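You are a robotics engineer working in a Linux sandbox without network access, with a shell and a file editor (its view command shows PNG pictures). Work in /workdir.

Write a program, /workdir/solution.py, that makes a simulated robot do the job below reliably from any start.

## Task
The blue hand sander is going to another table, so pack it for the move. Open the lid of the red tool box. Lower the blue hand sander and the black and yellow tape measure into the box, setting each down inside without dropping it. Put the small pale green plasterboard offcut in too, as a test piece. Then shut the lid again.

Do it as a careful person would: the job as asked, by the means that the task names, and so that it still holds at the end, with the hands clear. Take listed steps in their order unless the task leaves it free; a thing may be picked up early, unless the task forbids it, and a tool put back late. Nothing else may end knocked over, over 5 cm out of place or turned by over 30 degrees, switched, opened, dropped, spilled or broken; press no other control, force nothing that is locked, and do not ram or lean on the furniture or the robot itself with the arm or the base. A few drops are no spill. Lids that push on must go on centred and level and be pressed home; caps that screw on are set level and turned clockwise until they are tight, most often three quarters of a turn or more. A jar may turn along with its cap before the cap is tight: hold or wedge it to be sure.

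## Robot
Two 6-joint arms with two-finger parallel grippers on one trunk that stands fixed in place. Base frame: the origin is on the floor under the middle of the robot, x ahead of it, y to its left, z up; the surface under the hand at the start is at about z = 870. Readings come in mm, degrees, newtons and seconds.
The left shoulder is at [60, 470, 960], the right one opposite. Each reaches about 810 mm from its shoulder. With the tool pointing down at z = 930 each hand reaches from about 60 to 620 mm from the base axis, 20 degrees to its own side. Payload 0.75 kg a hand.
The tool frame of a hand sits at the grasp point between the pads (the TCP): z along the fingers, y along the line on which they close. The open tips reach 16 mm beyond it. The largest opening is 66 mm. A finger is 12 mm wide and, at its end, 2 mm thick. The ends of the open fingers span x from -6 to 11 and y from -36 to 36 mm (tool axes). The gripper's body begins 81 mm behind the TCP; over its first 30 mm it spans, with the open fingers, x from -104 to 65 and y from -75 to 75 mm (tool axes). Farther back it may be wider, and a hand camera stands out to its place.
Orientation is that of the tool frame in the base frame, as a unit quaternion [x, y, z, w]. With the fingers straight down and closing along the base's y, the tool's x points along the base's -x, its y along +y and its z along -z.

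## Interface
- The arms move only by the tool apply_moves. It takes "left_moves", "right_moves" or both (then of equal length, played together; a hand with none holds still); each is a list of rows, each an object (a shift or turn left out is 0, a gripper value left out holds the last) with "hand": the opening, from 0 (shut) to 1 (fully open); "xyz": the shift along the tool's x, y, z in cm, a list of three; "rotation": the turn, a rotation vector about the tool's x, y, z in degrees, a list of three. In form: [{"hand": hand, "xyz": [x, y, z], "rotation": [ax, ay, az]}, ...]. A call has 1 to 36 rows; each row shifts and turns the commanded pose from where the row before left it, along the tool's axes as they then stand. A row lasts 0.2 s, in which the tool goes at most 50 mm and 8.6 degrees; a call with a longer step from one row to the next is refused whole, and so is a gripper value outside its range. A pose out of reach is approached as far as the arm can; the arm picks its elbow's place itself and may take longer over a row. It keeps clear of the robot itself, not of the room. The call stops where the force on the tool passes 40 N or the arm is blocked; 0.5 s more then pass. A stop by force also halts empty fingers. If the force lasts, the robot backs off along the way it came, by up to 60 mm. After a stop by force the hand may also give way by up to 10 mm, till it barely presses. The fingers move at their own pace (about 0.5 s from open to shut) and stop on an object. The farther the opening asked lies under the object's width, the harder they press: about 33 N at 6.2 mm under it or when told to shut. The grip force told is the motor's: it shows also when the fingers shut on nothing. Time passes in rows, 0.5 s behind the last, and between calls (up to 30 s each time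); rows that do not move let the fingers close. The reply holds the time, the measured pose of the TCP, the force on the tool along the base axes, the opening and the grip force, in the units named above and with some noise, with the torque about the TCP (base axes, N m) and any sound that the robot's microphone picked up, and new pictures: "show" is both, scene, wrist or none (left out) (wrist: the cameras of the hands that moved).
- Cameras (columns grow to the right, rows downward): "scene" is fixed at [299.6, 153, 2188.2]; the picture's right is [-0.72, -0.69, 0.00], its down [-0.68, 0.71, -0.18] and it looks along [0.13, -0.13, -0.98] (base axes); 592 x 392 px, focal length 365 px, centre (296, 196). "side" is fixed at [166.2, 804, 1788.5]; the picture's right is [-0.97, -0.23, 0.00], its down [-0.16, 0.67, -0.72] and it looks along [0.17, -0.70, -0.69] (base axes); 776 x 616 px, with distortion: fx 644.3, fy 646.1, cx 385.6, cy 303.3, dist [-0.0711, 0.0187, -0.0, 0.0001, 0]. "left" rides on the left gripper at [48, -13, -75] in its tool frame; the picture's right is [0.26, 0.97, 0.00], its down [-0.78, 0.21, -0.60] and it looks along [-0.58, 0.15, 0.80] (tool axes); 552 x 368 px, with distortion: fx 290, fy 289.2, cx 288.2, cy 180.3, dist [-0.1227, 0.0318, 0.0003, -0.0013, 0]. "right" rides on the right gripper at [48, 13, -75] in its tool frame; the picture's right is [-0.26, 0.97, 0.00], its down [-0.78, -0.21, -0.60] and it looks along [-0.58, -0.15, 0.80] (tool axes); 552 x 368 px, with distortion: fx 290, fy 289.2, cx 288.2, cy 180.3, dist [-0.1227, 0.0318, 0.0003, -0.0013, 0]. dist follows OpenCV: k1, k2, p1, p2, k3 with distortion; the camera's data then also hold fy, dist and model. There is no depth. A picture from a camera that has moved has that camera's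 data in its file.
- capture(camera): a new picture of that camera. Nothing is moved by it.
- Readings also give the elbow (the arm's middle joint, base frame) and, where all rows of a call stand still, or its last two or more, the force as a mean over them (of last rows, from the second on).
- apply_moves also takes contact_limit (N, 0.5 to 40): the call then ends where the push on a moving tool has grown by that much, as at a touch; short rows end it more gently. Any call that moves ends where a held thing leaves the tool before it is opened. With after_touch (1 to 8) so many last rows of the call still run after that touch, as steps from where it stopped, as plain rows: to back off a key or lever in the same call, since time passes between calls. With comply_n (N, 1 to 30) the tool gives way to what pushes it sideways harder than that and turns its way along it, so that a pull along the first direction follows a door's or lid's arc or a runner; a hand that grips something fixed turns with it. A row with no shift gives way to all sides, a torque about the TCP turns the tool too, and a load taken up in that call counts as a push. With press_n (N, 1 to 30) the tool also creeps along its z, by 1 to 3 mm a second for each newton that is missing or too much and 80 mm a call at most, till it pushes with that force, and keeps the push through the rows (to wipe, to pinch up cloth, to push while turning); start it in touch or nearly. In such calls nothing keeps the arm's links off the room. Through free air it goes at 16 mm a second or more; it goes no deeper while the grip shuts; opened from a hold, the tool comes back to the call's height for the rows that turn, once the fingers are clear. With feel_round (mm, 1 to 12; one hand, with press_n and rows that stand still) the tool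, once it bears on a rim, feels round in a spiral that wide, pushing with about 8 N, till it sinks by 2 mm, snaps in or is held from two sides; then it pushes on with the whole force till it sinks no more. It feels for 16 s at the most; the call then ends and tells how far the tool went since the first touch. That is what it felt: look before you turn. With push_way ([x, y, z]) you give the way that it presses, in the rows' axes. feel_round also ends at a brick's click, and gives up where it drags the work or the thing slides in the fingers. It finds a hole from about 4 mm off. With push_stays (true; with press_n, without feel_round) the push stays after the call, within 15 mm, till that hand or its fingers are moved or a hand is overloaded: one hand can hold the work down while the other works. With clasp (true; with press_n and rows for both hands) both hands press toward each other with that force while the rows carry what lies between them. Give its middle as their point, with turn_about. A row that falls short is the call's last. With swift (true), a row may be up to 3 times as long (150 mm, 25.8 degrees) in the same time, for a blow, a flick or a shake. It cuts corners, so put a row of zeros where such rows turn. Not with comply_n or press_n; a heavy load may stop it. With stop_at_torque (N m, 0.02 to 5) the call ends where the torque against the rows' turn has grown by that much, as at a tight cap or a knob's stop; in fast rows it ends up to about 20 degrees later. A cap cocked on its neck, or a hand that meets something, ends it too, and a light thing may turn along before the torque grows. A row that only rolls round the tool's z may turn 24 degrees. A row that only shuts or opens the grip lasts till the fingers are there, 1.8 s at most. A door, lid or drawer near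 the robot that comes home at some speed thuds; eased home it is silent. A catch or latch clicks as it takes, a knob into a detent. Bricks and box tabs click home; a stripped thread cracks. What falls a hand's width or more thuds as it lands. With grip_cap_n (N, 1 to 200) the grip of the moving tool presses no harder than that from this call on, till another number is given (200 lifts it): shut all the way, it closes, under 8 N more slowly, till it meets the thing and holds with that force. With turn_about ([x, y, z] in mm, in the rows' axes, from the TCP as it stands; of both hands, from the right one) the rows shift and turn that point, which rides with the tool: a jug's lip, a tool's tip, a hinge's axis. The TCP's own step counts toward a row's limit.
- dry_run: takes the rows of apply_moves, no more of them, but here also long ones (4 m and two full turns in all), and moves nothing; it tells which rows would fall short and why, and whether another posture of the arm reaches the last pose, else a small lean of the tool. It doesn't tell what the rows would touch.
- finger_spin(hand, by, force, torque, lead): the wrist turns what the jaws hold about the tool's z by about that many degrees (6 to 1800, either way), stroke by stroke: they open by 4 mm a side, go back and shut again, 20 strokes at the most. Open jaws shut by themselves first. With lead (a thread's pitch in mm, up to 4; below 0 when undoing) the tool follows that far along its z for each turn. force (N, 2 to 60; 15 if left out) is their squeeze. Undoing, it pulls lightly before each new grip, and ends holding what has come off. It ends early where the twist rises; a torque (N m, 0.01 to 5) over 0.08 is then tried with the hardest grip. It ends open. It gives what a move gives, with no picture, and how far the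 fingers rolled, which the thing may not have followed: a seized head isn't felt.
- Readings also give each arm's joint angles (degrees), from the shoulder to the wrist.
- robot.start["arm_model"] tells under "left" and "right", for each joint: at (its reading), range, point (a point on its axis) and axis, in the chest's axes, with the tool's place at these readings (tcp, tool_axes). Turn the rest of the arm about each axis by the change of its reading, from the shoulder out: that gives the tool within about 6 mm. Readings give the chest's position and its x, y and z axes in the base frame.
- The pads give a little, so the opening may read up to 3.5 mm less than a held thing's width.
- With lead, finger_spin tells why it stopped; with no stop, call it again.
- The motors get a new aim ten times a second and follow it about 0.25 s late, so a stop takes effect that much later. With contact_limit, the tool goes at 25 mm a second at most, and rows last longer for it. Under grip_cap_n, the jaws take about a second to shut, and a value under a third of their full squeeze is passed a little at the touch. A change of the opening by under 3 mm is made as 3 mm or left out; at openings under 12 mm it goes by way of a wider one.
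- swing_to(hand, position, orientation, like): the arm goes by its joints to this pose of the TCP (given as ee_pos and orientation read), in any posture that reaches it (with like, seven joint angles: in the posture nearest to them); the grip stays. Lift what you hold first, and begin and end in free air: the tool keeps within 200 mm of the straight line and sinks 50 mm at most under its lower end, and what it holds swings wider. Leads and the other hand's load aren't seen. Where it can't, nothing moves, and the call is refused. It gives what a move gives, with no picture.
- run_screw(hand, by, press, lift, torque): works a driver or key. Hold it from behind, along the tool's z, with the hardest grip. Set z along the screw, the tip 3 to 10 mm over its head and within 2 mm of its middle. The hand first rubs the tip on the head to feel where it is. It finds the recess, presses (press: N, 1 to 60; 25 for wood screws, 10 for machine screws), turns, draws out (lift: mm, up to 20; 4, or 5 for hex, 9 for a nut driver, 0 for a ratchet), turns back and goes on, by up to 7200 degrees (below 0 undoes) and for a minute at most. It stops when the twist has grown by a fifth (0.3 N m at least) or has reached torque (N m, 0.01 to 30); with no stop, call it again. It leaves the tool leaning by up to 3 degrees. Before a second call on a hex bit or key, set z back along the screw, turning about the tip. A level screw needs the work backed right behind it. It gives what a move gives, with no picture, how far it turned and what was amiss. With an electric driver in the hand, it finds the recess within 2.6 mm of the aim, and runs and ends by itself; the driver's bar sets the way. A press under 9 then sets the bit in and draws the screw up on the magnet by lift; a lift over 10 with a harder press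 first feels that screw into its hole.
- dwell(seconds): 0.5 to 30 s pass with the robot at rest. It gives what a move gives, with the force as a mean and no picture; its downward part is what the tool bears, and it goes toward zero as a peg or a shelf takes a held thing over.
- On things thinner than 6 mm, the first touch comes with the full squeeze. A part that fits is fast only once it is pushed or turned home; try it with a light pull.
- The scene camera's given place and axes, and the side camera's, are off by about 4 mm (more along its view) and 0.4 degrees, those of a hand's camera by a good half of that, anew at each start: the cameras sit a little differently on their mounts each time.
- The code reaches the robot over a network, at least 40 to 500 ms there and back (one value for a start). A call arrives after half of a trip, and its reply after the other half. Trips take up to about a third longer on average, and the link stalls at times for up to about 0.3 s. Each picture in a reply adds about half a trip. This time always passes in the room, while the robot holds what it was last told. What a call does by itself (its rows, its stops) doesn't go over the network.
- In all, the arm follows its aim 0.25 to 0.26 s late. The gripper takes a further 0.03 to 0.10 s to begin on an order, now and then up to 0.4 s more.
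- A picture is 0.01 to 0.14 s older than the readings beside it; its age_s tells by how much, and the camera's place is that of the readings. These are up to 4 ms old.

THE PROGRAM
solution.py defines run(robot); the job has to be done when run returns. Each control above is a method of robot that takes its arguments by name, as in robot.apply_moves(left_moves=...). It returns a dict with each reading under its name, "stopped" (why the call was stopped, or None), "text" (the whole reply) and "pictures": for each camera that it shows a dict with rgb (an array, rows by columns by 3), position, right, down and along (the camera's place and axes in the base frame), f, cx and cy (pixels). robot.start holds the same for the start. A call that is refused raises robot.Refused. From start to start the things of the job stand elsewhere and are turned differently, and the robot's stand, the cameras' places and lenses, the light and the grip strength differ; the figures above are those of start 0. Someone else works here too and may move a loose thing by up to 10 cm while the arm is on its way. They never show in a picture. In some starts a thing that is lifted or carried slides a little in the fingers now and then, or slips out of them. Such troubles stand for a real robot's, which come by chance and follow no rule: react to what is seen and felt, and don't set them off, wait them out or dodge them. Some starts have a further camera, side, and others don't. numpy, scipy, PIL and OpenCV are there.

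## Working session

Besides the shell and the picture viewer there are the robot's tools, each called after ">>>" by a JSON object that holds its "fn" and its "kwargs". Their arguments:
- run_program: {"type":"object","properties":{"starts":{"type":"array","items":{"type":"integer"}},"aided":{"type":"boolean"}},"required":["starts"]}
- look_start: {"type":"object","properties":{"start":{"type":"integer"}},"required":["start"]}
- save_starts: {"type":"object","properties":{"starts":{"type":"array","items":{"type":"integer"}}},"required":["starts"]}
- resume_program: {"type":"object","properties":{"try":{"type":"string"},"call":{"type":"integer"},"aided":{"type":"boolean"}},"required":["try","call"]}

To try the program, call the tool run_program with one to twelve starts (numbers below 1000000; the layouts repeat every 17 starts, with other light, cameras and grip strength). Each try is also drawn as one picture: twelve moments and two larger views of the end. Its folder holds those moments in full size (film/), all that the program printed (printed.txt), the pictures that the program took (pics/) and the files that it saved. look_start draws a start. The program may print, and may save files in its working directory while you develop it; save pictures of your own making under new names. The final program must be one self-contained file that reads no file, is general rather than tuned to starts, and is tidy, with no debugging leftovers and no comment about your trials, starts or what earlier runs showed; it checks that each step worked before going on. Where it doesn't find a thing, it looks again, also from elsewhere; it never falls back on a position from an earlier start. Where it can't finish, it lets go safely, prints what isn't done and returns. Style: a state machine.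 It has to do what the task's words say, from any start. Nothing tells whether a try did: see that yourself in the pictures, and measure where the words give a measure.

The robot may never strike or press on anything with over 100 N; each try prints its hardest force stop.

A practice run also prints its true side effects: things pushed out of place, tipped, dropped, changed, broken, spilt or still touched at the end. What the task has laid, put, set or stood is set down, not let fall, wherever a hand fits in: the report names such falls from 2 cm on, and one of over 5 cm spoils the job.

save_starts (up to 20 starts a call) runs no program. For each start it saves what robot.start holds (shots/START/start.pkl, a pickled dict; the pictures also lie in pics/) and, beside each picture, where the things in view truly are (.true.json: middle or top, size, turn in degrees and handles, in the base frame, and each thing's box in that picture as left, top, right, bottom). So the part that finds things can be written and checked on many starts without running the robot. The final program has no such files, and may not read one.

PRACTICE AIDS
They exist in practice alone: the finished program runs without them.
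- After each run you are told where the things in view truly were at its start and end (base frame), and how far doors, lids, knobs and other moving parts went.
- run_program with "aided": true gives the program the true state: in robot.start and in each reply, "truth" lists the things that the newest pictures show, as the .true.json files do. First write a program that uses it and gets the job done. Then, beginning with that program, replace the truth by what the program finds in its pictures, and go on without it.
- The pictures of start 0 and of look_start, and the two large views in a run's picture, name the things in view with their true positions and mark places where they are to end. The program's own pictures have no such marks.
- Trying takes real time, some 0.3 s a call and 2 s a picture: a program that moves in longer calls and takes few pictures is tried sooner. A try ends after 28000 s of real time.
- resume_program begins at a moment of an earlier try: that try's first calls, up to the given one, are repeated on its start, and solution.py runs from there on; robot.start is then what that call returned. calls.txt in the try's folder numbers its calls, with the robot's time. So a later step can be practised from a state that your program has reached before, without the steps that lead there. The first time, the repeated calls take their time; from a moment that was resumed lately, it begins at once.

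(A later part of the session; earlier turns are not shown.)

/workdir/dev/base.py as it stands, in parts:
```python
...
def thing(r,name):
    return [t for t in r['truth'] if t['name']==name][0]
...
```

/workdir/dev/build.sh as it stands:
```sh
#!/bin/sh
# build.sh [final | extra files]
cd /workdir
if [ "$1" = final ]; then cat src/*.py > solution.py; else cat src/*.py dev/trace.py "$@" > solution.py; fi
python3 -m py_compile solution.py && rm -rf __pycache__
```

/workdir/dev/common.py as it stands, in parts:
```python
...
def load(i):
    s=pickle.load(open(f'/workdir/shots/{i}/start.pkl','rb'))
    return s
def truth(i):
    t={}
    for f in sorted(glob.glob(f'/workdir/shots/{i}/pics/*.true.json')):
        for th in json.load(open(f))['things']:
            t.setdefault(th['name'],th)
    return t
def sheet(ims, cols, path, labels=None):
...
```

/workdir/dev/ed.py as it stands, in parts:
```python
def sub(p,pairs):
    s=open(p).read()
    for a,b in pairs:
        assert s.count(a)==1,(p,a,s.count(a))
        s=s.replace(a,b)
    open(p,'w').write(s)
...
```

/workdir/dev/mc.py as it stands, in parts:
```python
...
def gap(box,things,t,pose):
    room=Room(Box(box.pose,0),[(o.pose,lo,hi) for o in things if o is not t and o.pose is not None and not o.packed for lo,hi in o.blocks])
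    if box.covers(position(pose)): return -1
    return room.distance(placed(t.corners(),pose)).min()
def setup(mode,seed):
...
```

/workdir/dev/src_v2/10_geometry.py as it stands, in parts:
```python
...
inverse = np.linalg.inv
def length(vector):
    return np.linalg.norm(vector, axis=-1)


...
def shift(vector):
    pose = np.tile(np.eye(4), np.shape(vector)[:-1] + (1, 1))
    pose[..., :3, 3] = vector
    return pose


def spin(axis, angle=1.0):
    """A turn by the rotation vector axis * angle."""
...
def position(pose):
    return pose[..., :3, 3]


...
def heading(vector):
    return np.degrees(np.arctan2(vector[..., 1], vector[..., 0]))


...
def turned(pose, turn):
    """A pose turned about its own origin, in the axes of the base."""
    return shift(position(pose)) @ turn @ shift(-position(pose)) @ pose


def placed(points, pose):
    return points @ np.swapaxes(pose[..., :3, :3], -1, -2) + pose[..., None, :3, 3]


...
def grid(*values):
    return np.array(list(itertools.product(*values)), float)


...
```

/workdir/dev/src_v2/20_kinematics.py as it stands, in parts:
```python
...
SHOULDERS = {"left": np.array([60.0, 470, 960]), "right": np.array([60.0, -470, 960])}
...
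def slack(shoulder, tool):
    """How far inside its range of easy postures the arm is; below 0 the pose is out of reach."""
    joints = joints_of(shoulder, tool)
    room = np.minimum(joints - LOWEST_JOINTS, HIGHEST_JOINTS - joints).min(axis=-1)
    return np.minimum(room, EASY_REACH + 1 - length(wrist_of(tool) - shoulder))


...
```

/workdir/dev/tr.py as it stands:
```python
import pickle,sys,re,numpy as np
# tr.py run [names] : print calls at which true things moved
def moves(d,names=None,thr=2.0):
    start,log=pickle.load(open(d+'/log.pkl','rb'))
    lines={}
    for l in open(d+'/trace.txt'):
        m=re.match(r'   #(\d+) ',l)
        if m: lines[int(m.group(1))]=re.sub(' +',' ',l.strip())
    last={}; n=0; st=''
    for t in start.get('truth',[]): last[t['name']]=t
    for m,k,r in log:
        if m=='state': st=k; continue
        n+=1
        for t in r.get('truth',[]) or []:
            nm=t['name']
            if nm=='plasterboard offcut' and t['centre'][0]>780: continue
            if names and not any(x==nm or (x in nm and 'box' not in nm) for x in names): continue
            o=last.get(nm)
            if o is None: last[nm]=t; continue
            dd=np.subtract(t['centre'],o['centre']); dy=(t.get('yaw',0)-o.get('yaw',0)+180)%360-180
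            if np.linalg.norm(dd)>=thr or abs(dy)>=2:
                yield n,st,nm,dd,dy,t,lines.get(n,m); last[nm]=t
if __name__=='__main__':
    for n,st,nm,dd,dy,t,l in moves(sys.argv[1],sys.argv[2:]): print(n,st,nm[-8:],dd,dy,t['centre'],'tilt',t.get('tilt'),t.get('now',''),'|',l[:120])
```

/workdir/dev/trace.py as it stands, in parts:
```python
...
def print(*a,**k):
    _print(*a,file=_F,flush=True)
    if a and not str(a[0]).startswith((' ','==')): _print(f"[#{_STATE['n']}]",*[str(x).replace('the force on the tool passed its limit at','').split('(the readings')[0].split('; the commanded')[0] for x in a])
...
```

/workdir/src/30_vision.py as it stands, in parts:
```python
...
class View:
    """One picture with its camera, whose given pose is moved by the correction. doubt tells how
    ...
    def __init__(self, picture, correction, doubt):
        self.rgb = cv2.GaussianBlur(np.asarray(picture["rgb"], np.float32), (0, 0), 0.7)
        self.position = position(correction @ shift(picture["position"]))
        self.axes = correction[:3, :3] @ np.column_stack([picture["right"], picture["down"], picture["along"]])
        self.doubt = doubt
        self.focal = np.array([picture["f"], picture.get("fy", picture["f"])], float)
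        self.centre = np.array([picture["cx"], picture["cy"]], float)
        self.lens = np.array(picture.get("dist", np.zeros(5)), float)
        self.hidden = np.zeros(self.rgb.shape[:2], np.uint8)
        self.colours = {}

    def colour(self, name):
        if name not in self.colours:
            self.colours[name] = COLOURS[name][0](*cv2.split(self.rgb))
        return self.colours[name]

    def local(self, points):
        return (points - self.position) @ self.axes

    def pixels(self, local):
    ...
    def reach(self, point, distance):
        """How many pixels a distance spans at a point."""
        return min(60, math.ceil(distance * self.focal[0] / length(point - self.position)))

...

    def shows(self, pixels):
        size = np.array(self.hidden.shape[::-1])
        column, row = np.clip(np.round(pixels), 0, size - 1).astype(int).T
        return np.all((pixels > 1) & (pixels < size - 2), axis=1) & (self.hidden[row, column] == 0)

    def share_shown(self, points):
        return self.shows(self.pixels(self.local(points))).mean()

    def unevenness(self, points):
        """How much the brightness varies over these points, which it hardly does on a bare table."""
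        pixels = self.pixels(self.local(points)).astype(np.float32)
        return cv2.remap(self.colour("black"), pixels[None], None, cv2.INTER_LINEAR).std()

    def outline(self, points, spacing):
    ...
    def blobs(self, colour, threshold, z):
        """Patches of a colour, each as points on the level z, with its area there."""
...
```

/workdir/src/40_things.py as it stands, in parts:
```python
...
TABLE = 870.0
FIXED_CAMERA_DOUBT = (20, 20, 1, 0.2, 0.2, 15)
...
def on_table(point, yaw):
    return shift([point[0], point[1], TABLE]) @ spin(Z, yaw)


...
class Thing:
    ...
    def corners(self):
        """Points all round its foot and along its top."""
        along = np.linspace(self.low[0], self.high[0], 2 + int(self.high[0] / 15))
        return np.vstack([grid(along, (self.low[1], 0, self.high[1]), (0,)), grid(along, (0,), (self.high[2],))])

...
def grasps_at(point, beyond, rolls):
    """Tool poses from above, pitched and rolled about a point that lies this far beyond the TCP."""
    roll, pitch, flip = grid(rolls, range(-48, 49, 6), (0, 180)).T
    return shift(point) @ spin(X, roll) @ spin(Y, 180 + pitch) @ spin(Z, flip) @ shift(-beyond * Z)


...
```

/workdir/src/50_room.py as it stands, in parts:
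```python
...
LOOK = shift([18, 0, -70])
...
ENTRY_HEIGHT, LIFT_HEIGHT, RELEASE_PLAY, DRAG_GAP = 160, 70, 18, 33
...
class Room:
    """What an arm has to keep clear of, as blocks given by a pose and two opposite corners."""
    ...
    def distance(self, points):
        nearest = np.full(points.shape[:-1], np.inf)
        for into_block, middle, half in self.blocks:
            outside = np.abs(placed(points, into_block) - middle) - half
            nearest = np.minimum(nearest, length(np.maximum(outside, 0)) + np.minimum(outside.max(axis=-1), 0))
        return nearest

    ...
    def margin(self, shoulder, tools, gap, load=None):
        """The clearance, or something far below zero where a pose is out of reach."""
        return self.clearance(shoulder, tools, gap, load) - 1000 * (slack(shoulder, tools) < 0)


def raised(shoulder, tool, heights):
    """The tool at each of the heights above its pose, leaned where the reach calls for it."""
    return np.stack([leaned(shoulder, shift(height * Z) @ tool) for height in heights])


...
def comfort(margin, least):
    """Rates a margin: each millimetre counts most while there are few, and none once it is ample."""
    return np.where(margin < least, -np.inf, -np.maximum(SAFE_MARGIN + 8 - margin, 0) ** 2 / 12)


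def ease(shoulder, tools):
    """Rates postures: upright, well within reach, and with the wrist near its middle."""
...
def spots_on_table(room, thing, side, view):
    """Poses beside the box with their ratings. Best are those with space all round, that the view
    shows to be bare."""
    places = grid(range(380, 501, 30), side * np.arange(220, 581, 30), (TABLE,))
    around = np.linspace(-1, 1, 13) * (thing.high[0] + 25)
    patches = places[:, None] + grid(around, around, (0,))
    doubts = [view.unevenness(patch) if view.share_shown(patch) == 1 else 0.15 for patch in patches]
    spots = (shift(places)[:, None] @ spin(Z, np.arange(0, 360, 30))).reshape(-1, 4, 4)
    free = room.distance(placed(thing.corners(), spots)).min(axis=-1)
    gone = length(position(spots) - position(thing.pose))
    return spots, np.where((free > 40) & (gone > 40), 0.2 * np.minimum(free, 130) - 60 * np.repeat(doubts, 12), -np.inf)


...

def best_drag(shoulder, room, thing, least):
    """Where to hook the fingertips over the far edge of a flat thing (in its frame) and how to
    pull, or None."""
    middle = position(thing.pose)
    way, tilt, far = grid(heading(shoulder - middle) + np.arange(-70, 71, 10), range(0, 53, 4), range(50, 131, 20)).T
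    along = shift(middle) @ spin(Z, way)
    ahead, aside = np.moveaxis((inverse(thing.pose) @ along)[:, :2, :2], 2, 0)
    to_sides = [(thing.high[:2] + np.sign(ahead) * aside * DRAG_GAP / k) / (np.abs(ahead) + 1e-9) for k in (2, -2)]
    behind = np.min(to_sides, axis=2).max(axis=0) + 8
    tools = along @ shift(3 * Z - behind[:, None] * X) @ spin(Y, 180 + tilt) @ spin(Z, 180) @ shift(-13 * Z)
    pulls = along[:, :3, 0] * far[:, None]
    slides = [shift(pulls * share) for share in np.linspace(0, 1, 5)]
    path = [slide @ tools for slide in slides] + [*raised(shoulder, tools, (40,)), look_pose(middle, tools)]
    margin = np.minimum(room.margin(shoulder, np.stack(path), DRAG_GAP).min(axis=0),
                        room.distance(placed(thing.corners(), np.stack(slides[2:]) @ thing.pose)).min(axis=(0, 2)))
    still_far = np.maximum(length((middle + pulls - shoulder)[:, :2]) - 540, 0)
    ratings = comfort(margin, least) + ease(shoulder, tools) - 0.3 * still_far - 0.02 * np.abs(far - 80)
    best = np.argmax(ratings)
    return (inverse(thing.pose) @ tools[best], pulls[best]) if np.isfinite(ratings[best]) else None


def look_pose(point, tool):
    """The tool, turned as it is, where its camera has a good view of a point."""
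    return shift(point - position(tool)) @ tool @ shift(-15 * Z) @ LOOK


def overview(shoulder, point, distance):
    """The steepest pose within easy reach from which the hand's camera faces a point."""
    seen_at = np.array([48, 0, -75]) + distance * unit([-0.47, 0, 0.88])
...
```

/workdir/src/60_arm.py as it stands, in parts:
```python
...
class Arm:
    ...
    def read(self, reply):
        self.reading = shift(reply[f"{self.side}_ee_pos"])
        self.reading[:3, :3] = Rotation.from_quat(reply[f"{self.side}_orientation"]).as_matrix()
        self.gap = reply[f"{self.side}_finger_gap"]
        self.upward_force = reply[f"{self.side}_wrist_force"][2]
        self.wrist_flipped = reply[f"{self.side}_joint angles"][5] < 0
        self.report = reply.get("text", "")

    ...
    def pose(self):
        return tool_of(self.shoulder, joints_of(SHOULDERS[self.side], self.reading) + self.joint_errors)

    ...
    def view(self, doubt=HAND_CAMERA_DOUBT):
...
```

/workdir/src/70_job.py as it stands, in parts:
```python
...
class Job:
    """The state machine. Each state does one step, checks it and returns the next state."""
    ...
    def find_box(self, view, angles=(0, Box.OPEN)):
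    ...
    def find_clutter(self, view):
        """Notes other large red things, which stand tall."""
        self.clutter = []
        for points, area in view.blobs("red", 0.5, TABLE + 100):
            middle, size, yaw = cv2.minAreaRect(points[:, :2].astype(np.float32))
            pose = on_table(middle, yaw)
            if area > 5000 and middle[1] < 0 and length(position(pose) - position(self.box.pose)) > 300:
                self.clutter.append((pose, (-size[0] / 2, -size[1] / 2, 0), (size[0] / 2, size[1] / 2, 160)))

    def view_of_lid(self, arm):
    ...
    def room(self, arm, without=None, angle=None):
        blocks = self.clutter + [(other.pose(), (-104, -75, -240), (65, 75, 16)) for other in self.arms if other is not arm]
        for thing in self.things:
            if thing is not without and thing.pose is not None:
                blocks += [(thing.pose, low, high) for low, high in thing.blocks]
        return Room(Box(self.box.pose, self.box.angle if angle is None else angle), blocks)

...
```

View /workdir/view/cr.png

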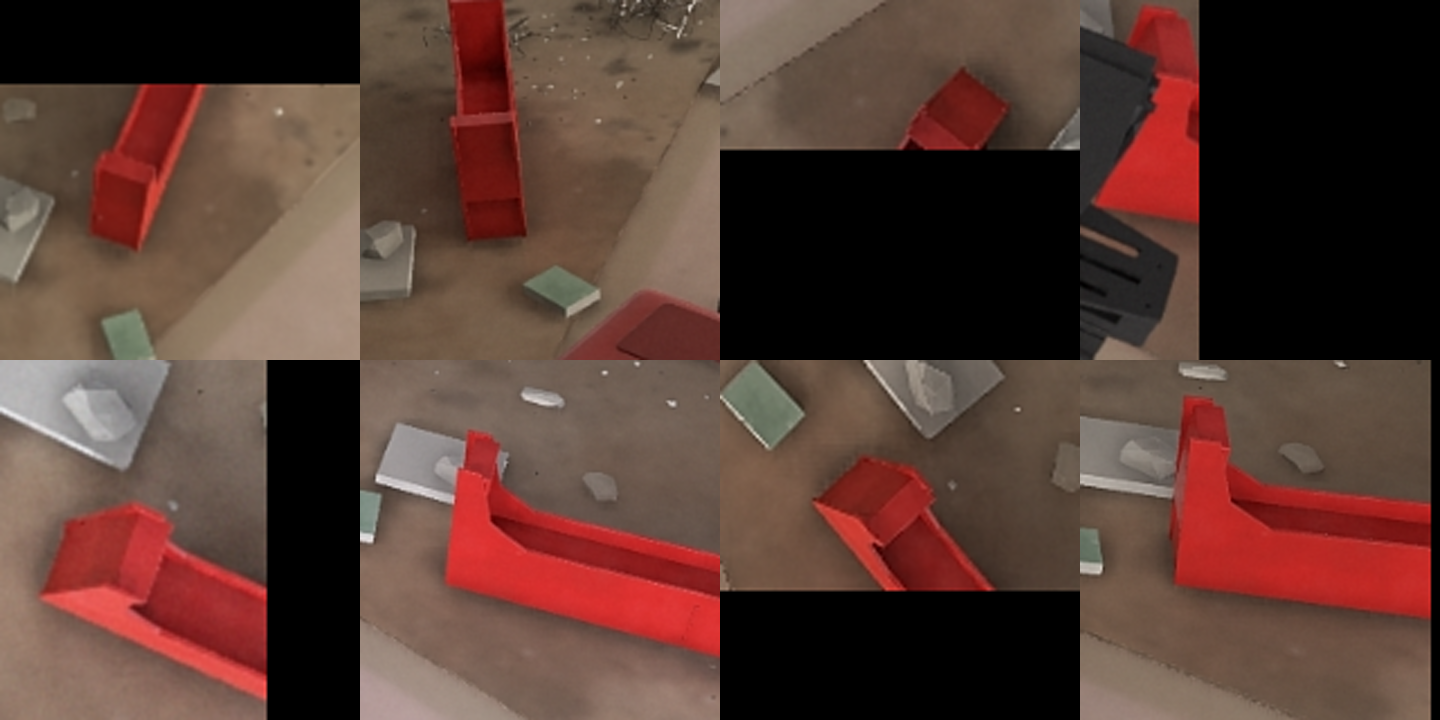

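View /workdir/view/cr2.png

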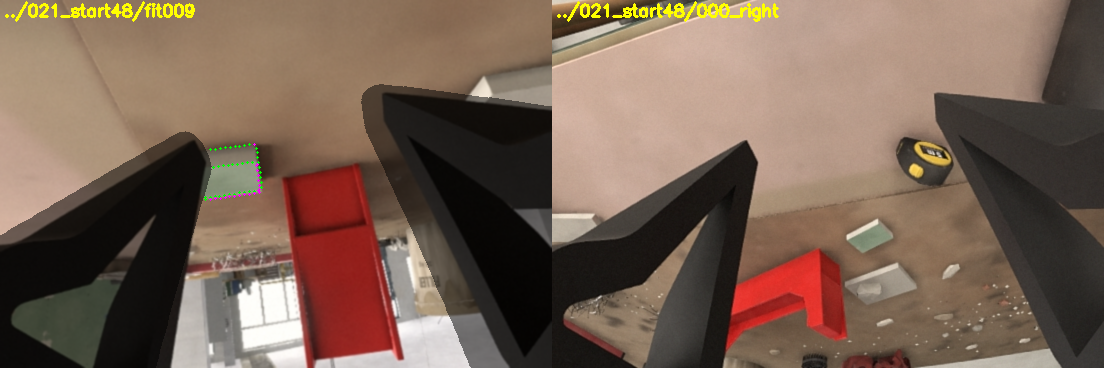

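```bash
cd /workdir/dev; cat > c2.py <<'E'
from lib import *
cells=grid(range(560,1000,4),range(-900,-460,4))
n=110
ims=[]
for s in range(17):
    st=load(s); out=np.zeros((n,n,3),np.uint8)
    for ch,cam in ((0,'scene'),(1,'side')):
        v=View(st['pictures'][cam],np.eye(4),FIXED_CAMERA_DOUBT)
        h=np.zeros(len(cells)); alive=np.ones(len(cells),bool)
        for z in range(4,165,20):
            px=v.pixels(v.local(np.column_stack([cells,np.full(len(cells),TABLE+z)])))
            red=cv2.remap(v.colour('red'),px[None].astype(np.float32),None,cv2.INTER_LINEAR)[0]>0.45
            sh=v.shows(px)
            alive&=(red&sh) if z==4 else (red|~sh); h+=alive
        out[:,:,ch]=(h.reshape(n,n)>0)*60+h.reshape(n,n)*21
    out=cv2.resize(out,None,fx=2,fy=2,interpolation=cv2.INTER_NEAREST)
    for x in (600,700,800,900): cv2.line(out,(0,(x-560)//2),(220,(x-560)//2),(0,0,255),1)
    for y in (-800,-700,-600,-500): cv2.line(out,((y+900)//2,0),((y+900)//2,220),(0,0,255),1)
    ims.append(out)
sheet(ims,6,'../view/cr.png',range(17))
E
python3 c2.py
```

```text
(no output)
```

View /workdir/view/cr.png

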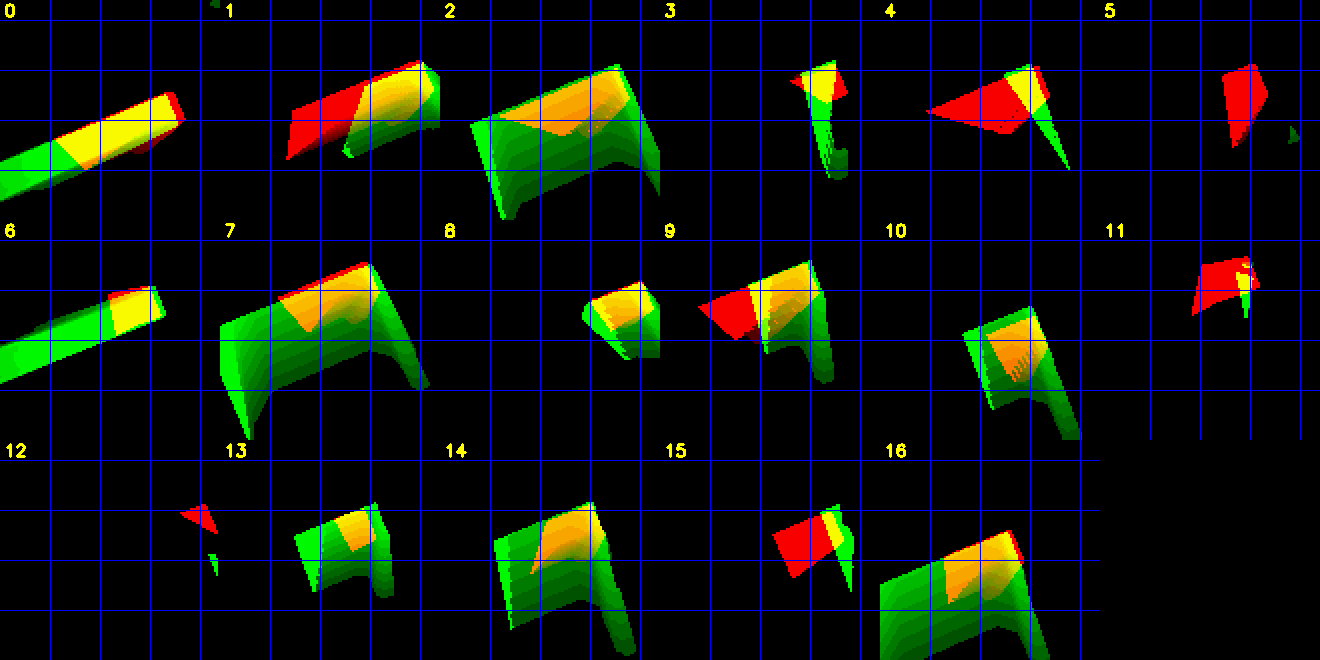

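```bash
cd /workdir/dev; cat p7.py; cat moved2.py; python3 moved2.py '../runs/0[12]*' 2>&1 | tail -40
```

```text
from mc import *
sh=SHOULDERS['right']
def drag(room,t,mode,ways=range(-70,71,10),tilts=range(20,53,4),pulls=(0,),fars=(50,)):
    middle=position(t.pose)
    way,tilt,turn,far=grid(heading(sh-middle)+np.array(ways),tilts,pulls,fars).T
    along=shift(middle)@spin(Z,way); loc=(inverse(t.pose)@along)
    ext=np.abs(loc[:,:2,0])@t.high[:2]
    if mode=='old': behind=ext+5+12*np.tan(np.radians(tilt/1.5+25))
    elif mode=='ext': behind=ext+7
    else:
        d=-loc[:,:2,0]; n=loc[:,:2,1]
        behind=np.max([((t.high[:2]-np.sign(d)*s*n)/(np.abs(d)+1e-9)).min(axis=1) for s in(-17.5,17.5)],axis=0)+7
    tools=along@shift(3*Z-behind[:,None]*X)@spin(Y,180+tilt)@spin(Z,180)@shift(-13*Z)
    p=(along@spin(Z,turn))[:,:3,0]*far[:,None]; sl=[shift(p*s) for s in (0,.5,1)]
    path=[s@tools for s in sl]+[*raised(sh,tools,(40,)),look_pose(middle,tools)]
    m=np.minimum(room.margin(sh,np.stack(path),DRAG_GAP).min(axis=0),room.distance(placed(t.corners(),np.stack(sl[1:])@t.pose)).min(axis=(0,2)))
    return m.max()
def grasp(room,t,offs=(0,),rolls=(0,),yaws=(0,)):
    G=np.concatenate([shift([o,0,3])@spin(Z,y)@grasps_at((0,0,0),13,rolls) for o in offs for y in yaws]); tools=t.pose@G
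    way=np.stack([tools,tools@shift(-35*Z),tools@LOOK,*raised(sh,tools,(35,70))])
    return room.margin(sh,way,66).min(axis=0).max()
opts={'grasp':lambda r,t:grasp(r,t),'grasp off':lambda r,t:grasp(r,t,(-22,0,22)),'grasp off roll':lambda r,t:grasp(r,t,(-22,0,22),(-5,0,5)),'grasp off yaw':lambda r,t:grasp(r,t,(-22,0,22),(0,),(-12,0,12)),
 'old':lambda r,t:drag(r,t,'old',fars=(60,)),'ext':lambda r,t:drag(r,t,'ext'),'ray':lambda r,t:drag(r,t,'ray'),'ray turn':lambda r,t:drag(r,t,'ray',pulls=(-30,0,30)),'ray short':lambda r,t:drag(r,t,'ray',fars=(30,))}
def case(s):
    g,j=setup('lay',s); t=j.things[2]
    while True:
        p=shift(spin(Z,g.uniform(0,360))[:3,0]*g.uniform(55,100))@turned(t.pose,spin(Z,g.uniform(-10,10)))
        if gap(j.box,j.things,t,p)>25: break
    t.pose=p; room=Room(j.box,[])
    return [*position(p)[:2],heading(p[:3,0]),length((position(p)-sh)[:2])]+[f(room,t) for f in opts.values()]
if __name__=='__main__':
    with mp.Pool(2) as P: A=np.array(P.map(case,range(510)))
    np.save('/tmp/A.npy',A); M=dict(zip(opts,A[:,4:].T)); r=A[:,3]
    for combo in (('grasp','old'),('grasp','ext'),('grasp','ray'),('grasp off','ray'),('grasp off roll','ray'),('grasp off yaw','ray'),('grasp off','ray turn'),('grasp off','ray short'),('grasp off roll','grasp off yaw','ray turn')):
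        m=np.max([M[k] for k in combo],axis=0); print(combo,'fail%',[(m<x).mean().round(3)*100 for x in (5,-3)],'of r<700',[(m[r<700]<x).mean().round(3)*100 for x in (5,-3)])
    m=np.max([M[k] for k in ('grasp off','ray')],axis=0); print(A[m<5][:,:4].round()[np.argsort(r[m<5])][:14]); print((r>700).mean())
import pickle,sys,glob,numpy as np
from tr import moves
for d in sorted(glob.glob(sys.argv[1])):
    try: ms=list(moves(d,['hand sander','tape measure','plasterboard offcut'],30))
    except Exception as e: continue
    for n,st,nm,dd,dy,t,l in ms:
        if st in('approach','pick','survey','decide','calibrate','raise_lid','prop_lid','swing_open','recover') and np.hypot(*dd[:2])>30 and abs(dd[2])<8 and t['centre'][2]<915 and np.hypot(*dd[:2])<115:
            c=np.array(t['centre']); sh=np.array([60,470*np.sign(c[1])])
            print(d[-14:],n,st,nm[-7:],c[:2]-dd[:2],'->',c[:2],round(np.hypot(*dd[:2])),'yaw',dy,'r',round(np.linalg.norm(c[:2]-dd[:2]-sh)),round(np.linalg.norm(c[:2]-sh)))
uns/012_start1 114 approach  sander [462. 420.] -> [394. 433.] 69 yaw -1.0 r 405 336
ns/012_start14 83 pick  sander [480. 327.] -> [384. 311.] 97 yaw -2.0 r 444 361
ns/014_start21 88 approach  sander [391. 343.] -> [386. 313.] 30 yaw -1.0 r 355 362
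ns/014_start21 89 approach  sander [386. 313.] -> [376. 252.] 62 yaw 0.0 r 362 384
ns/014_start22 159 approach  sander [417. 277.] -> [433. 312.] 38 yaw 4.0 r 406 405
ns/014_start32 108 pick  offcut [ 592. -334.] -> [ 574. -399.] 67 yaw 7.0 r 549 519
ns/017_start35 34 approach  offcut [ 643. -345.] -> [ 618. -367.] 33 yaw -4.0 r 596 567
ns/017_start35 36 approach  offcut [ 618. -367.] -> [ 585. -394.] 43 yaw -3.0 r 567 530
ns/017_start39 36 approach  offcut [ 665. -301.] -> [ 696. -259.] 52 yaw 0.0 r 628 670
ns/017_start41 9 approach  offcut [ 650. -468.] -> [ 565. -480.] 86 yaw -10.0 r 590 505
ns/017_start42 9 approach  offcut [ 654. -355.] -> [ 720. -355.] 66 yaw -1.0 r 605 670
ns/017_start43 11 pick  offcut [ 598. -311.] -> [ 606. -221.] 90 yaw -1.0 r 561 600
ns/020_start33 10 approach  offcut [ 719. -457.] -> [ 775. -429.] 63 yaw -1.0 r 659 716
ns/021_start48 8 approach  offcut [ 665. -495.] -> [ 643. -545.] 55 yaw -6.0 r 606 588
ns/021_start51 81 approach  sander [462. 330.] -> [396. 319.] 67 yaw -1.0 r 426 368
```

```bash
cd /workdir/dev; cat > p9.py <<'E'
from mc import *
sh=SHOULDERS['right']
def cradle(s):
    p=np.array(truth(s%17)['steel pipe']['centre'][:2])+(163,-1032)
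    P=on_table(p,-68)
    return [(P,(0,0,0),(45,60,175)),(P,(0,0,0),(400,60,80))]
def drag(room,t,besides=(0,),tilts=range(20,53,4),turns=(0,),far=50,gap=33,back=8):
    middle=position(t.pose)
    way,tilt,turn,beside=grid(heading(sh-middle)+np.arange(-70,71,10),tilts,turns,besides).T
    along=shift(middle)@spin(Z,way); loc=(inverse(t.pose)@along)
    d=-loc[:,:2,0]; n=loc[:,:2,1]
    behind=np.max([((t.high[:2]-np.sign(d)*(beside+s)[:,None]*n)/(np.abs(d)+1e-9)).min(axis=1) for s in(-gap/2,gap/2)],axis=0)+back
    ok=np.abs(n)@t.high[:2]-10>np.abs(beside)-gap/2
    tools=along@shift(3*Z-behind[:,None]*X+beside[:,None]*Y)@spin(Y,180+tilt)@spin(Z,180)@shift(-13*Z)
    ok&=slack(sh,tools)>=0
    if not ok.any(): return -1000
    tools,along,turn=tools[ok],along[ok],turn[ok]
    p=(along@spin(Z,turn))[:,:3,0]*far; sl=[shift(p*s) for s in (0,.5,1)]
    path=[s@tools for s in sl]+[*raised(sh,tools,(40,)),look_pose(middle,tools)]
    m=np.minimum(room.margin(sh,np.stack(path),gap).min(axis=0),room.distance(placed(t.corners(),np.stack(sl[1:])@t.pose)).min(axis=(0,2)))
    return m.max()
def grasp(room,t,offs=(0,),rolls=(0,),yaws=(0,)):
    G=np.concatenate([shift([o,0,3])@spin(Z,y)@grasps_at((0,0,0),13,rolls) for o in offs for y in yaws]); tools=t.pose@G
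    way=np.stack([tools,tools@shift(-35*Z),tools@LOOK,*raised(sh,tools,(35,70))])
    return room.margin(sh,way,66).min(axis=0).max()
B=(-40,-20,0,20,40)
opts={'g':lambda r,t:grasp(r,t),'goff':lambda r,t:grasp(r,t,(-22,0,22)),'goffyaw':lambda r,t:grasp(r,t,(-22,0,22),(0,),(-15,0,15)),
 'd':lambda r,t:drag(r,t),'db':lambda r,t:drag(r,t,B),'db56':lambda r,t:drag(r,t,B,range(20,57,4)),'d56':lambda r,t:drag(r,t,(0,),range(20,57,4))}
def case(s):
    g,j=setup('lay',s); t=j.things[2]; room=Room(j.box,cradle(s))
    while True:
        p=shift(spin(Z,g.uniform(0,360))[:3,0]*g.uniform(55,100))@turned(t.pose,spin(Z,g.uniform(-10,10)))
        if gap(j.box,j.things,t,p)>20 and room.distance(placed(t.corners(),p)).min()>20: break
    t.pose=p
    return [*position(p)[:2],heading(p[:3,0]),length((position(p)-sh)[:2]),s%17]+[f(room,t) for f in opts.values()]
if __name__=='__main__':
    with mp.Pool(2) as P: A=np.array(P.map(case,range(1020)))
    np.save('/tmp/A.npy',A); M=dict(zip(opts,A[:,5:].T)); r=A[:,3]
    for combo in (('g','d'),('g','db'),('g','d56'),('g','db56'),('goff','d'),('goff','db'),('goff','db56'),('goffyaw','db'),('goffyaw','db56')):
        m=np.max([M[k] for k in combo],axis=0); print(combo,'fail%',[round((m<x).mean()*100,1) for x in (5,-10)],'of r<700',[round((m[r<700]<x).mean()*100,1) for x in (5,-10)])
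    m=np.max([M[k] for k in ('goff','db')],axis=0); print(np.c_[A[:,:5],m][m<-10].round()[np.argsort(r[m<-10])][:30]); print((r>700).mean())
E
time python3 p9.py
```

```text
('g', 'd') fail% [np.float64(10.0), np.float64(7.2)] of r<700 [np.float64(3.3), np.float64(1.5)]
('g', 'db') fail% [np.float64(5.4), np.float64(2.7)] of r<700 [np.float64(1.4), np.float64(0.2)]
('g', 'd56') fail% [np.float64(10.0), np.float64(6.3)] of r<700 [np.float64(3.3), np.float64(1.1)]
('g', 'db56') fail% [np.float64(5.4), np.float64(2.1)] of r<700 [np.float64(1.4), np.float64(0.0)]
('goff', 'd') fail% [np.float64(9.0), np.float64(6.5)] of r<700 [np.float64(3.2), np.float64(1.5)]
('goff', 'db') fail% [np.float64(5.4), np.float64(2.7)] of r<700 [np.float64(1.4), np.float64(0.2)]
('goff', 'db56') fail% [np.float64(5.4), np.float64(2.1)] of r<700 [np.float64(1.4), np.float64(0.0)]
('goffyaw', 'db') fail% [np.float64(4.8), np.float64(2.5)] of r<700 [np.float64(1.4), np.float64(0.2)]
('goffyaw', 'db56') fail% [np.float64(4.8), np.float64(1.9)] of r<700 [np.float64(1.4), np.float64(0.0)]
[[ 676. -203.   -3.  672.    5.  -10.]
 [ 686. -215.    5.  676.    5.  -10.]
 [ 761. -292.  -64.  724.    3. -911.]
 [ 786. -492.  -72.  727.   16. -922.]
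 [ 791. -440.  -52.  732.   16. -911.]
 [ 790. -394.  -68.  733.   16. -911.]
 [ 796. -453.  -59.  736.   16. -911.]
 [ 796. -450.  -63.  736.   16. -911.]
 [ 796. -399.  155.  739.   13. -918.]
 [ 800. -436.  -68.  741.   16. -911.]
 [ 801. -478.  -59.  741.   16. -922.]
 [ 793. -361.  149.  741.   13. -911.]
 [ 800. -419.  -59.  742.   16. -911.]
 [ 800. -418.  -60.  742.   16. -911.]
 [ 788. -309.  149.  745.   13. -911.]
 [ 802. -401.  157.  746.   13. -922.]
 [ 791. -312.  146.  748.   13. -911.]
 [ 808. -494.  -54.  748.   16. -929.]
 [ 796. -328.  171.  749.   13. -911.]
 [ 792. -303.  154.  751.   13. -911.]
 [ 789. -284.  156.  752.   13. -911.]
 [ 812. -473.  -61.  752.   16. -918.]
 [ 798. -303.  161.  757.   13. -911.]
 [ 811. -322.  151.  765.   13. -911.]
 [ 812. -326.  164.  765.   13. -911.]
 [ 816. -342.  158.  767.   13. -911.]
 [ 819. -338.  157.  770.   13. -911.]
 [ 820. -337.  159.  772.   13. -911.]]
0.07941176470588235
real	3m40.450s
user	6m42.589s
sys	0m28.282s
```

```bash
cd /workdir/dev; cat ed.py; python3 - <<'E'
from ed import *
sub('../src/30_vision.py',[
('''    def shows(self, pixels):
        size = np.array(self.hidden.shape[::-1])
        column, row = np.clip(np.round(pixels), 0, size - 1).astype(int).T
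        return np.all((pixels > 1) & (pixels < size - 2), axis=1) & (self.hidden[row, column] == 0)

    def share_shown(self, points):
        return self.shows(self.pixels(self.local(points))).mean()

    def unevenness(self, points):
        """How much the brightness varies over these points, which it hardly does on a bare table."""
        pixels = self.pixels(self.local(points)).astype(np.float32)
        return cv2.remap(self.colour("black"), pixels[None], None, cv2.INTER_LINEAR).std()
''','''    def look_up(self, layer, pixels):
        column, row = np.clip(np.round(pixels), 0, self.size - 1).astype(int).T
        return layer[row, column]

    def shows(self, pixels):
        return np.all((pixels > 1) & (pixels < self.size - 2), axis=1) & (self.look_up(self.hidden, pixels) == 0)

    def share_shown(self, points):
        return self.shows(self.pixels(self.local(points))).mean()

    def colour_at(self, name, points):
        return self.look_up(self.colour(name), self.pixels(self.local(points)))
'''),
('''        self.hidden = np.zeros(self.rgb.shape[:2], np.uint8)
''','''        self.size = np.array(self.rgb.shape[1::-1])
        self.hidden = np.zeros(self.rgb.shape[:2], np.uint8)
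''')])
sub('../src/50_room.py',[
('''    """Poses beside the box with their ratings. Best are those with space all round, that the view
    shows to be bare."""''','''    """Poses beside the box with their ratings. Best are those with space all round, where the
    view is even in brightness, as on a bare table."""'''),
("doubts = [view.unevenness(patch) if","doubts = [view.colour_at(\"black\", patch).std() if"),
])
s=open('../src/50_room.py').read()
a=s.index('def best_drag'); b=s.index('def look_pose')
s=s[:a]+'''def best_drag(shoulder, room, thing, least):
    """Where to hook the fingertips over the far edge of a flat thing (in its frame) and how to
    pull, or None. A hook beside the middle mostly turns the thing, but needs less reach."""
    middle = position(thing.pose)
    way, tilt, beside, far = grid(heading(shoulder - middle) + np.arange(-70, 71, 10), range(0, 53, 4),
                                  range(-40, 41, 20), range(50, 131, 20)).T
    along = shift(middle) @ spin(Z, way)
    ahead, aside = np.moveaxis((inverse(thing.pose) @ along)[:, :2, :2], 2, 0)
    to_sides = [(thing.high[:2] + np.sign(ahead) * aside * tip[:, None]) / (np.abs(ahead) + 1e-9)
                for tip in (beside - DRAG_GAP / 2, beside + DRAG_GAP / 2)]
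    behind = np.min(to_sides, axis=2).max(axis=0) + 8
    tools = along @ shift(3 * Z - behind[:, None] * X + beside[:, None] * Y) @ spin(Y, 180 + tilt) @ spin(Z, 180)
    tools, pulls = tools @ shift(-13 * Z), along[:, :3, 0] * far[:, None]
    still_far = np.maximum(length((middle + pulls - shoulder)[:, :2]) - 540, 0)
    ratings = ease(shoulder, tools) - 0.3 * still_far - 0.02 * np.abs(far - 80) - 1.2 * np.abs(beside)
    hooked = np.isfinite(ratings) & (np.abs(beside) - DRAG_GAP / 2 < np.abs(aside) @ thing.high[:2] - 10)
    if not hooked.any():
        return None
    tools, pulls, ratings = tools[hooked], pulls[hooked], ratings[hooked]
    slides = [shift(pulls * share) for share in np.linspace(0, 1, 5)]
    path = [slide @ tools for slide in slides] + [*raised(shoulder, tools, (40,)), look_pose(middle, tools)]
    margin = np.minimum(room.margin(shoulder, np.stack(path), DRAG_GAP).min(axis=0),
                        room.distance(placed(thing.corners(), np.stack(slides[2:]) @ thing.pose)).min(axis=(0, 2)))
    best = np.argmax(ratings + comfort(margin, least))
    return (inverse(thing.pose) @ tools[best], pulls[best]) if margin[best] >= least else None


'''+s[b:]
open('../src/50_room.py','w').write(s)
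sub('../src/70_job.py',[('''        """Notes other large red things, which stand tall."""
        self.clutter = []
        for points, area in view.blobs("red", 0.5, TABLE + 100):
            middle, size, yaw = cv2.minAreaRect(points[:, :2].astype(np.float32))
            pose = on_table(middle, yaw)
            if area > 5000 and middle[1] < 0 and length(position(pose) - position(self.box.pose)) > 300:
                self.clutter.append((pose, (-size[0] / 2, -size[1] / 2, 0), (size[0] / 2, size[1] / 2, 160)))
''','''        """Notes where other bright red things stand tall on the table."""
        self.clutter = []
        for points, area in view.blobs("red", 0.5, TABLE):
            foot = points[view.colour_at("red", points + 50 * Z) > 0.5]
            if area > 1000 and len(foot) > 10 and length(foot - position(self.box.pose)).min() > 300:
                middle, (long, wide), yaw = cv2.minAreaRect(foot[:, :2].astype(np.float32))
                self.clutter.append((on_table(middle, yaw), (-long / 2, -wide / 2, 0), (long / 2, wide / 2, 175)))
''')])
E
cat > c3.py <<'E'
from lib import *
import pickle
starts=[load(s) for s in range(17)]+[pickle.load(open(f,'rb'))[0] for f in sorted(glob.glob('../runs/02[01]_*/log.pkl'))]
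ims=[]
for k,st in enumerate(starts):
    class R:
        start=st
    j=Job(R); v=View(st['pictures']['scene'],np.eye(4),FIXED_CAMERA_DOUBT)
    j.find_box(v); j.find_clutter(v)
    tr=truth(k) if k<17 else st['truth']
    p=np.array(tr['steel pipe']['centre'][:2])+(163,-1032)
    im=np.zeros((180,180,3),np.uint8)
    def poly(P,lo,hi,c):
        q=placed(np.array([(lo[0],lo[1],0),(hi[0],lo[1],0),(hi[0],hi[1],0),(lo[0],hi[1],0)]),P)
        cv2.polylines(im,[np.round((q[:,1::-1]-p[::-1]+(250,100))/2).astype(np.int32)],True,c,1)
    poly(on_table(p,-68),(0,0),(400,60),(0,255,0))
    for P,lo,hi in j.clutter: poly(P,lo,hi,(255,60,60))
    print(k,[(position(P)[:2].round(),np.round(hi[:2])) for P,lo,hi in j.clutter if length(position(P)[:2]-p)>200])
    ims.append(im)
sheet(ims,7,'../view/cr.png',range(len(ims)))
E
python3 c3.py | grep array
```

```text
def sub(p,pairs):
    s=open(p).read()
    for a,b in pairs:
        assert s.count(a)==1,(p,a,s.count(a))
        s=s.replace(a,b)
    open(p,'w').write(s)
def span(p,a,b=None):
    s=open(p).read(); i=s.index(a); return s[i:s.index(b,i)] if b else s[i:]Traceback (most recent call last):
  File "/workdir/dev/c3.py", line 11, in <module>
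    p=np.array(tr['steel pipe']['centre'][:2])+(163,-1032)
               ~~^^^^^^^^^^^^^^
TypeError: list indices must be integers or slices, not str
```

View /workdir/view/cr.png

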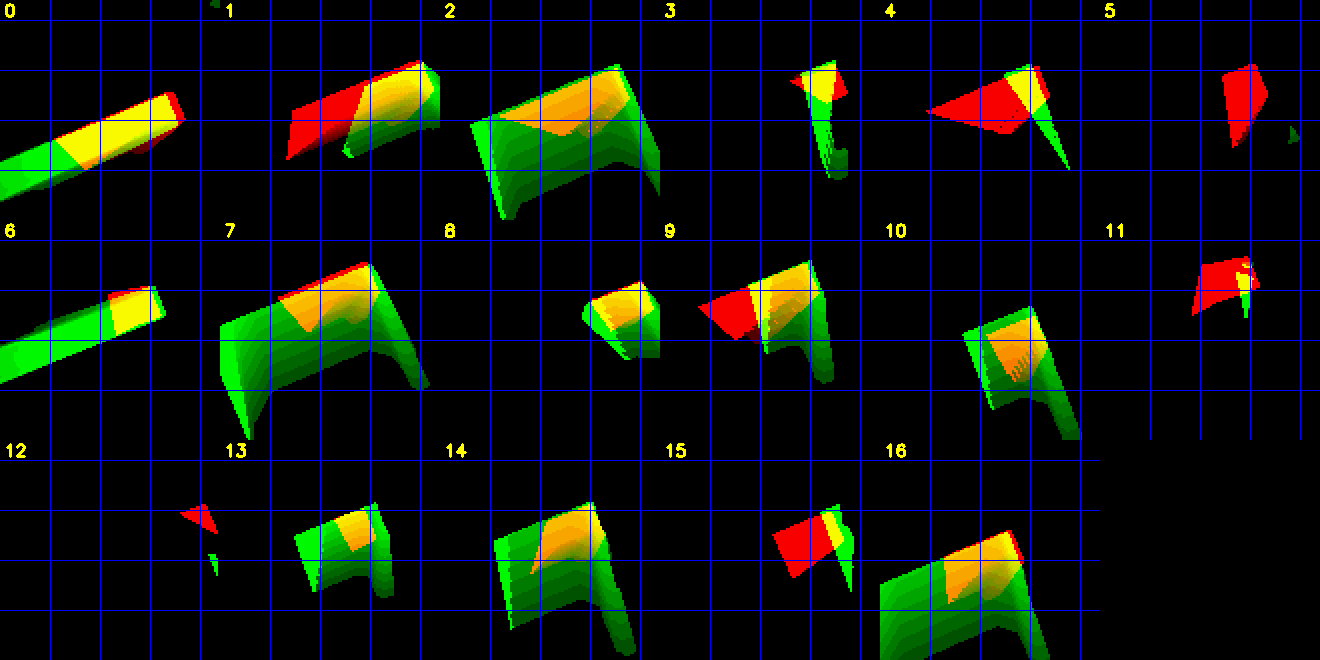

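```bash
cd /workdir/dev; sed -i "s/else st\['truth'\]/else {t['name']:t for t in st['truth']}/" c3.py; python3 c3.py | grep array
```

```text
21 [(array([ 819., -692.]), array([ 51., 219.]))]
22 [(array([ 891., -784.]), array([ 58., 220.]))]
27 [(array([ 883., -861.]), array([ 56., 246.]))]
32 [(array([ 808., -725.]), array([ 60., 150.]))]
```

View /workdir/view/cr.png

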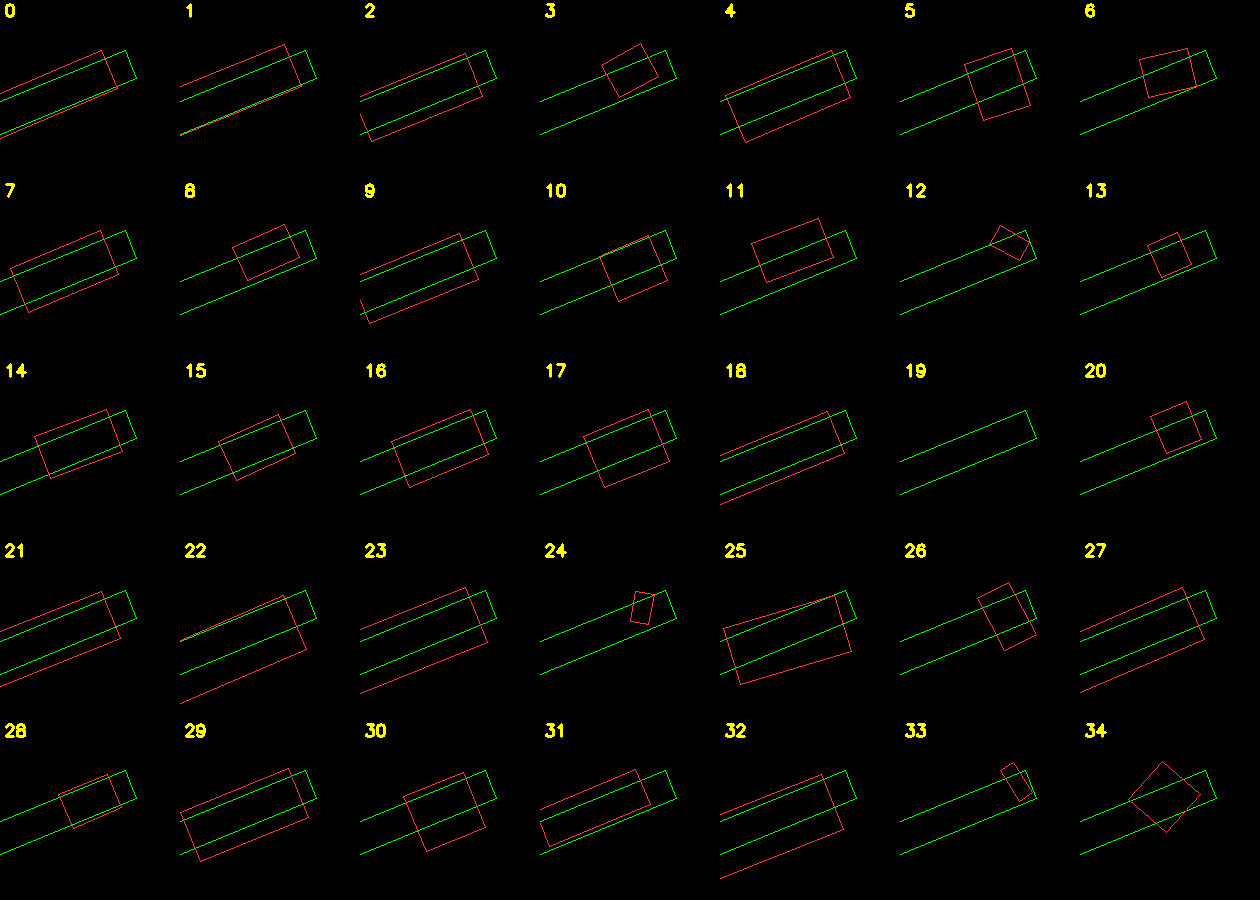

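```bash
cd /workdir; sed -i 's/(163,-1032)/(160,-1070)/' dev/p9.py dev/c3.py; dev/build.sh
```

```text
(no output)
```

>>> {"fn": "run_program", "kwargs": {"starts": [48,33], "aided": true}}

```text
start 48: the program ran to its end; ended at 449 s after 238 calls; force stops 0; side effects: none; picture: runs/022_start48/film.png
truly, at the start (base frame, mm): fitter's tool box lid middle [385.0, -16.0, 1037.0], turned to -0.0 degrees (shut 0.0, open 105.0); hand sander middle [480.0, 327.0, 911.0], turned -92.0 degrees; fitter's tool box middle [386.0, -16.0, 931.0], turned -97.0 degrees; tape measure middle [501.0, -391.0, 903.0], turned -118.0 degrees; plasterboard offcut middle [665.0, -495.0, 880.0], turned 116.0 degrees; steel pipe middle [527.0, 472.0, 902.0], turned -90.0 degrees
truly, at the end (base frame, mm): fitter's tool box lid middle [393.0, -23.0, 1037.0], turned to -0.0 degrees (shut 0.0, open 105.0); hand sander middle [374.0, 70.0, 915.0], turned -99.0 degrees; fitter's tool box middle [394.0, -23.0, 931.0], turned -99.0 degrees; tape measure middle [428.0, -52.0, 907.0], turned -145.0 degrees; plasterboard offcut middle [365.0, -134.0, 880.0], turned 49.0 degrees; steel pipe middle [527.0, 472.0, 902.0], turned -90.0 degrees
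truly, parts that move: fitter's tool box lid turns from 0 (shut) to 105 (open) degrees: -0 at the start, -0 to 105 on the way, -0 at the end
[#220] ease_shut: the right arm stopped short (out of reach)
[#238] done: the sander, the tape measure and the offcut are in the box, and its lid is shut
pick set_down raise_lid pick set_down pick set_down pick set_down take_open_lid recover finish t=447.9

start 33: the program ran to its end; ended at 355 s after 209 calls; force stops 0; side effects: none; picture: runs/022_start33/film.png
truly, at the start (base frame, mm): fitter's tool box lid middle [464.0, -73.0, 1037.0], turned to -0.0 degrees (shut 0.0, open 105.0); hand sander middle [503.0, 276.0, 911.0], turned 17.0 degrees; fitter's tool box middle [465.0, -73.0, 931.0], turned -88.0 degrees; tape measure middle [391.0, -465.0, 903.0], turned 0.0 degrees; plasterboard offcut middle [719.0, -457.0, 880.0], turned -62.0 degrees; steel pipe middle [577.0, 422.0, 902.0], turned -90.0 degrees
truly, at the end (base frame, mm): fitter's tool box lid middle [471.0, -73.0, 1037.0], turned to -0.0 degrees (shut 0.0, open 105.0); hand sander middle [429.0, 7.0, 915.0], turned -87.0 degrees; fitter's tool box middle [472.0, -73.0, 931.0], turned -88.0 degrees; tape measure middle [514.0, -96.0, 907.0], turned 46.0 degrees; plasterboard offcut middle [467.0, -187.0, 880.0], turned -118.0 degrees; steel pipe middle [577.0, 422.0, 902.0], turned -90.0 degrees
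truly, parts that move: fitter's tool box lid turns from 0 (shut) to 105 (open) degrees: -0 at the start, -0 to 105 on the way, -0 at the end
[#209] done: the sander, the tape measure and the offcut are in the box, and its lid is shut
drag raise_lid pick set_down pick set_down pick set_down take_open_lid finish t=354.8
```

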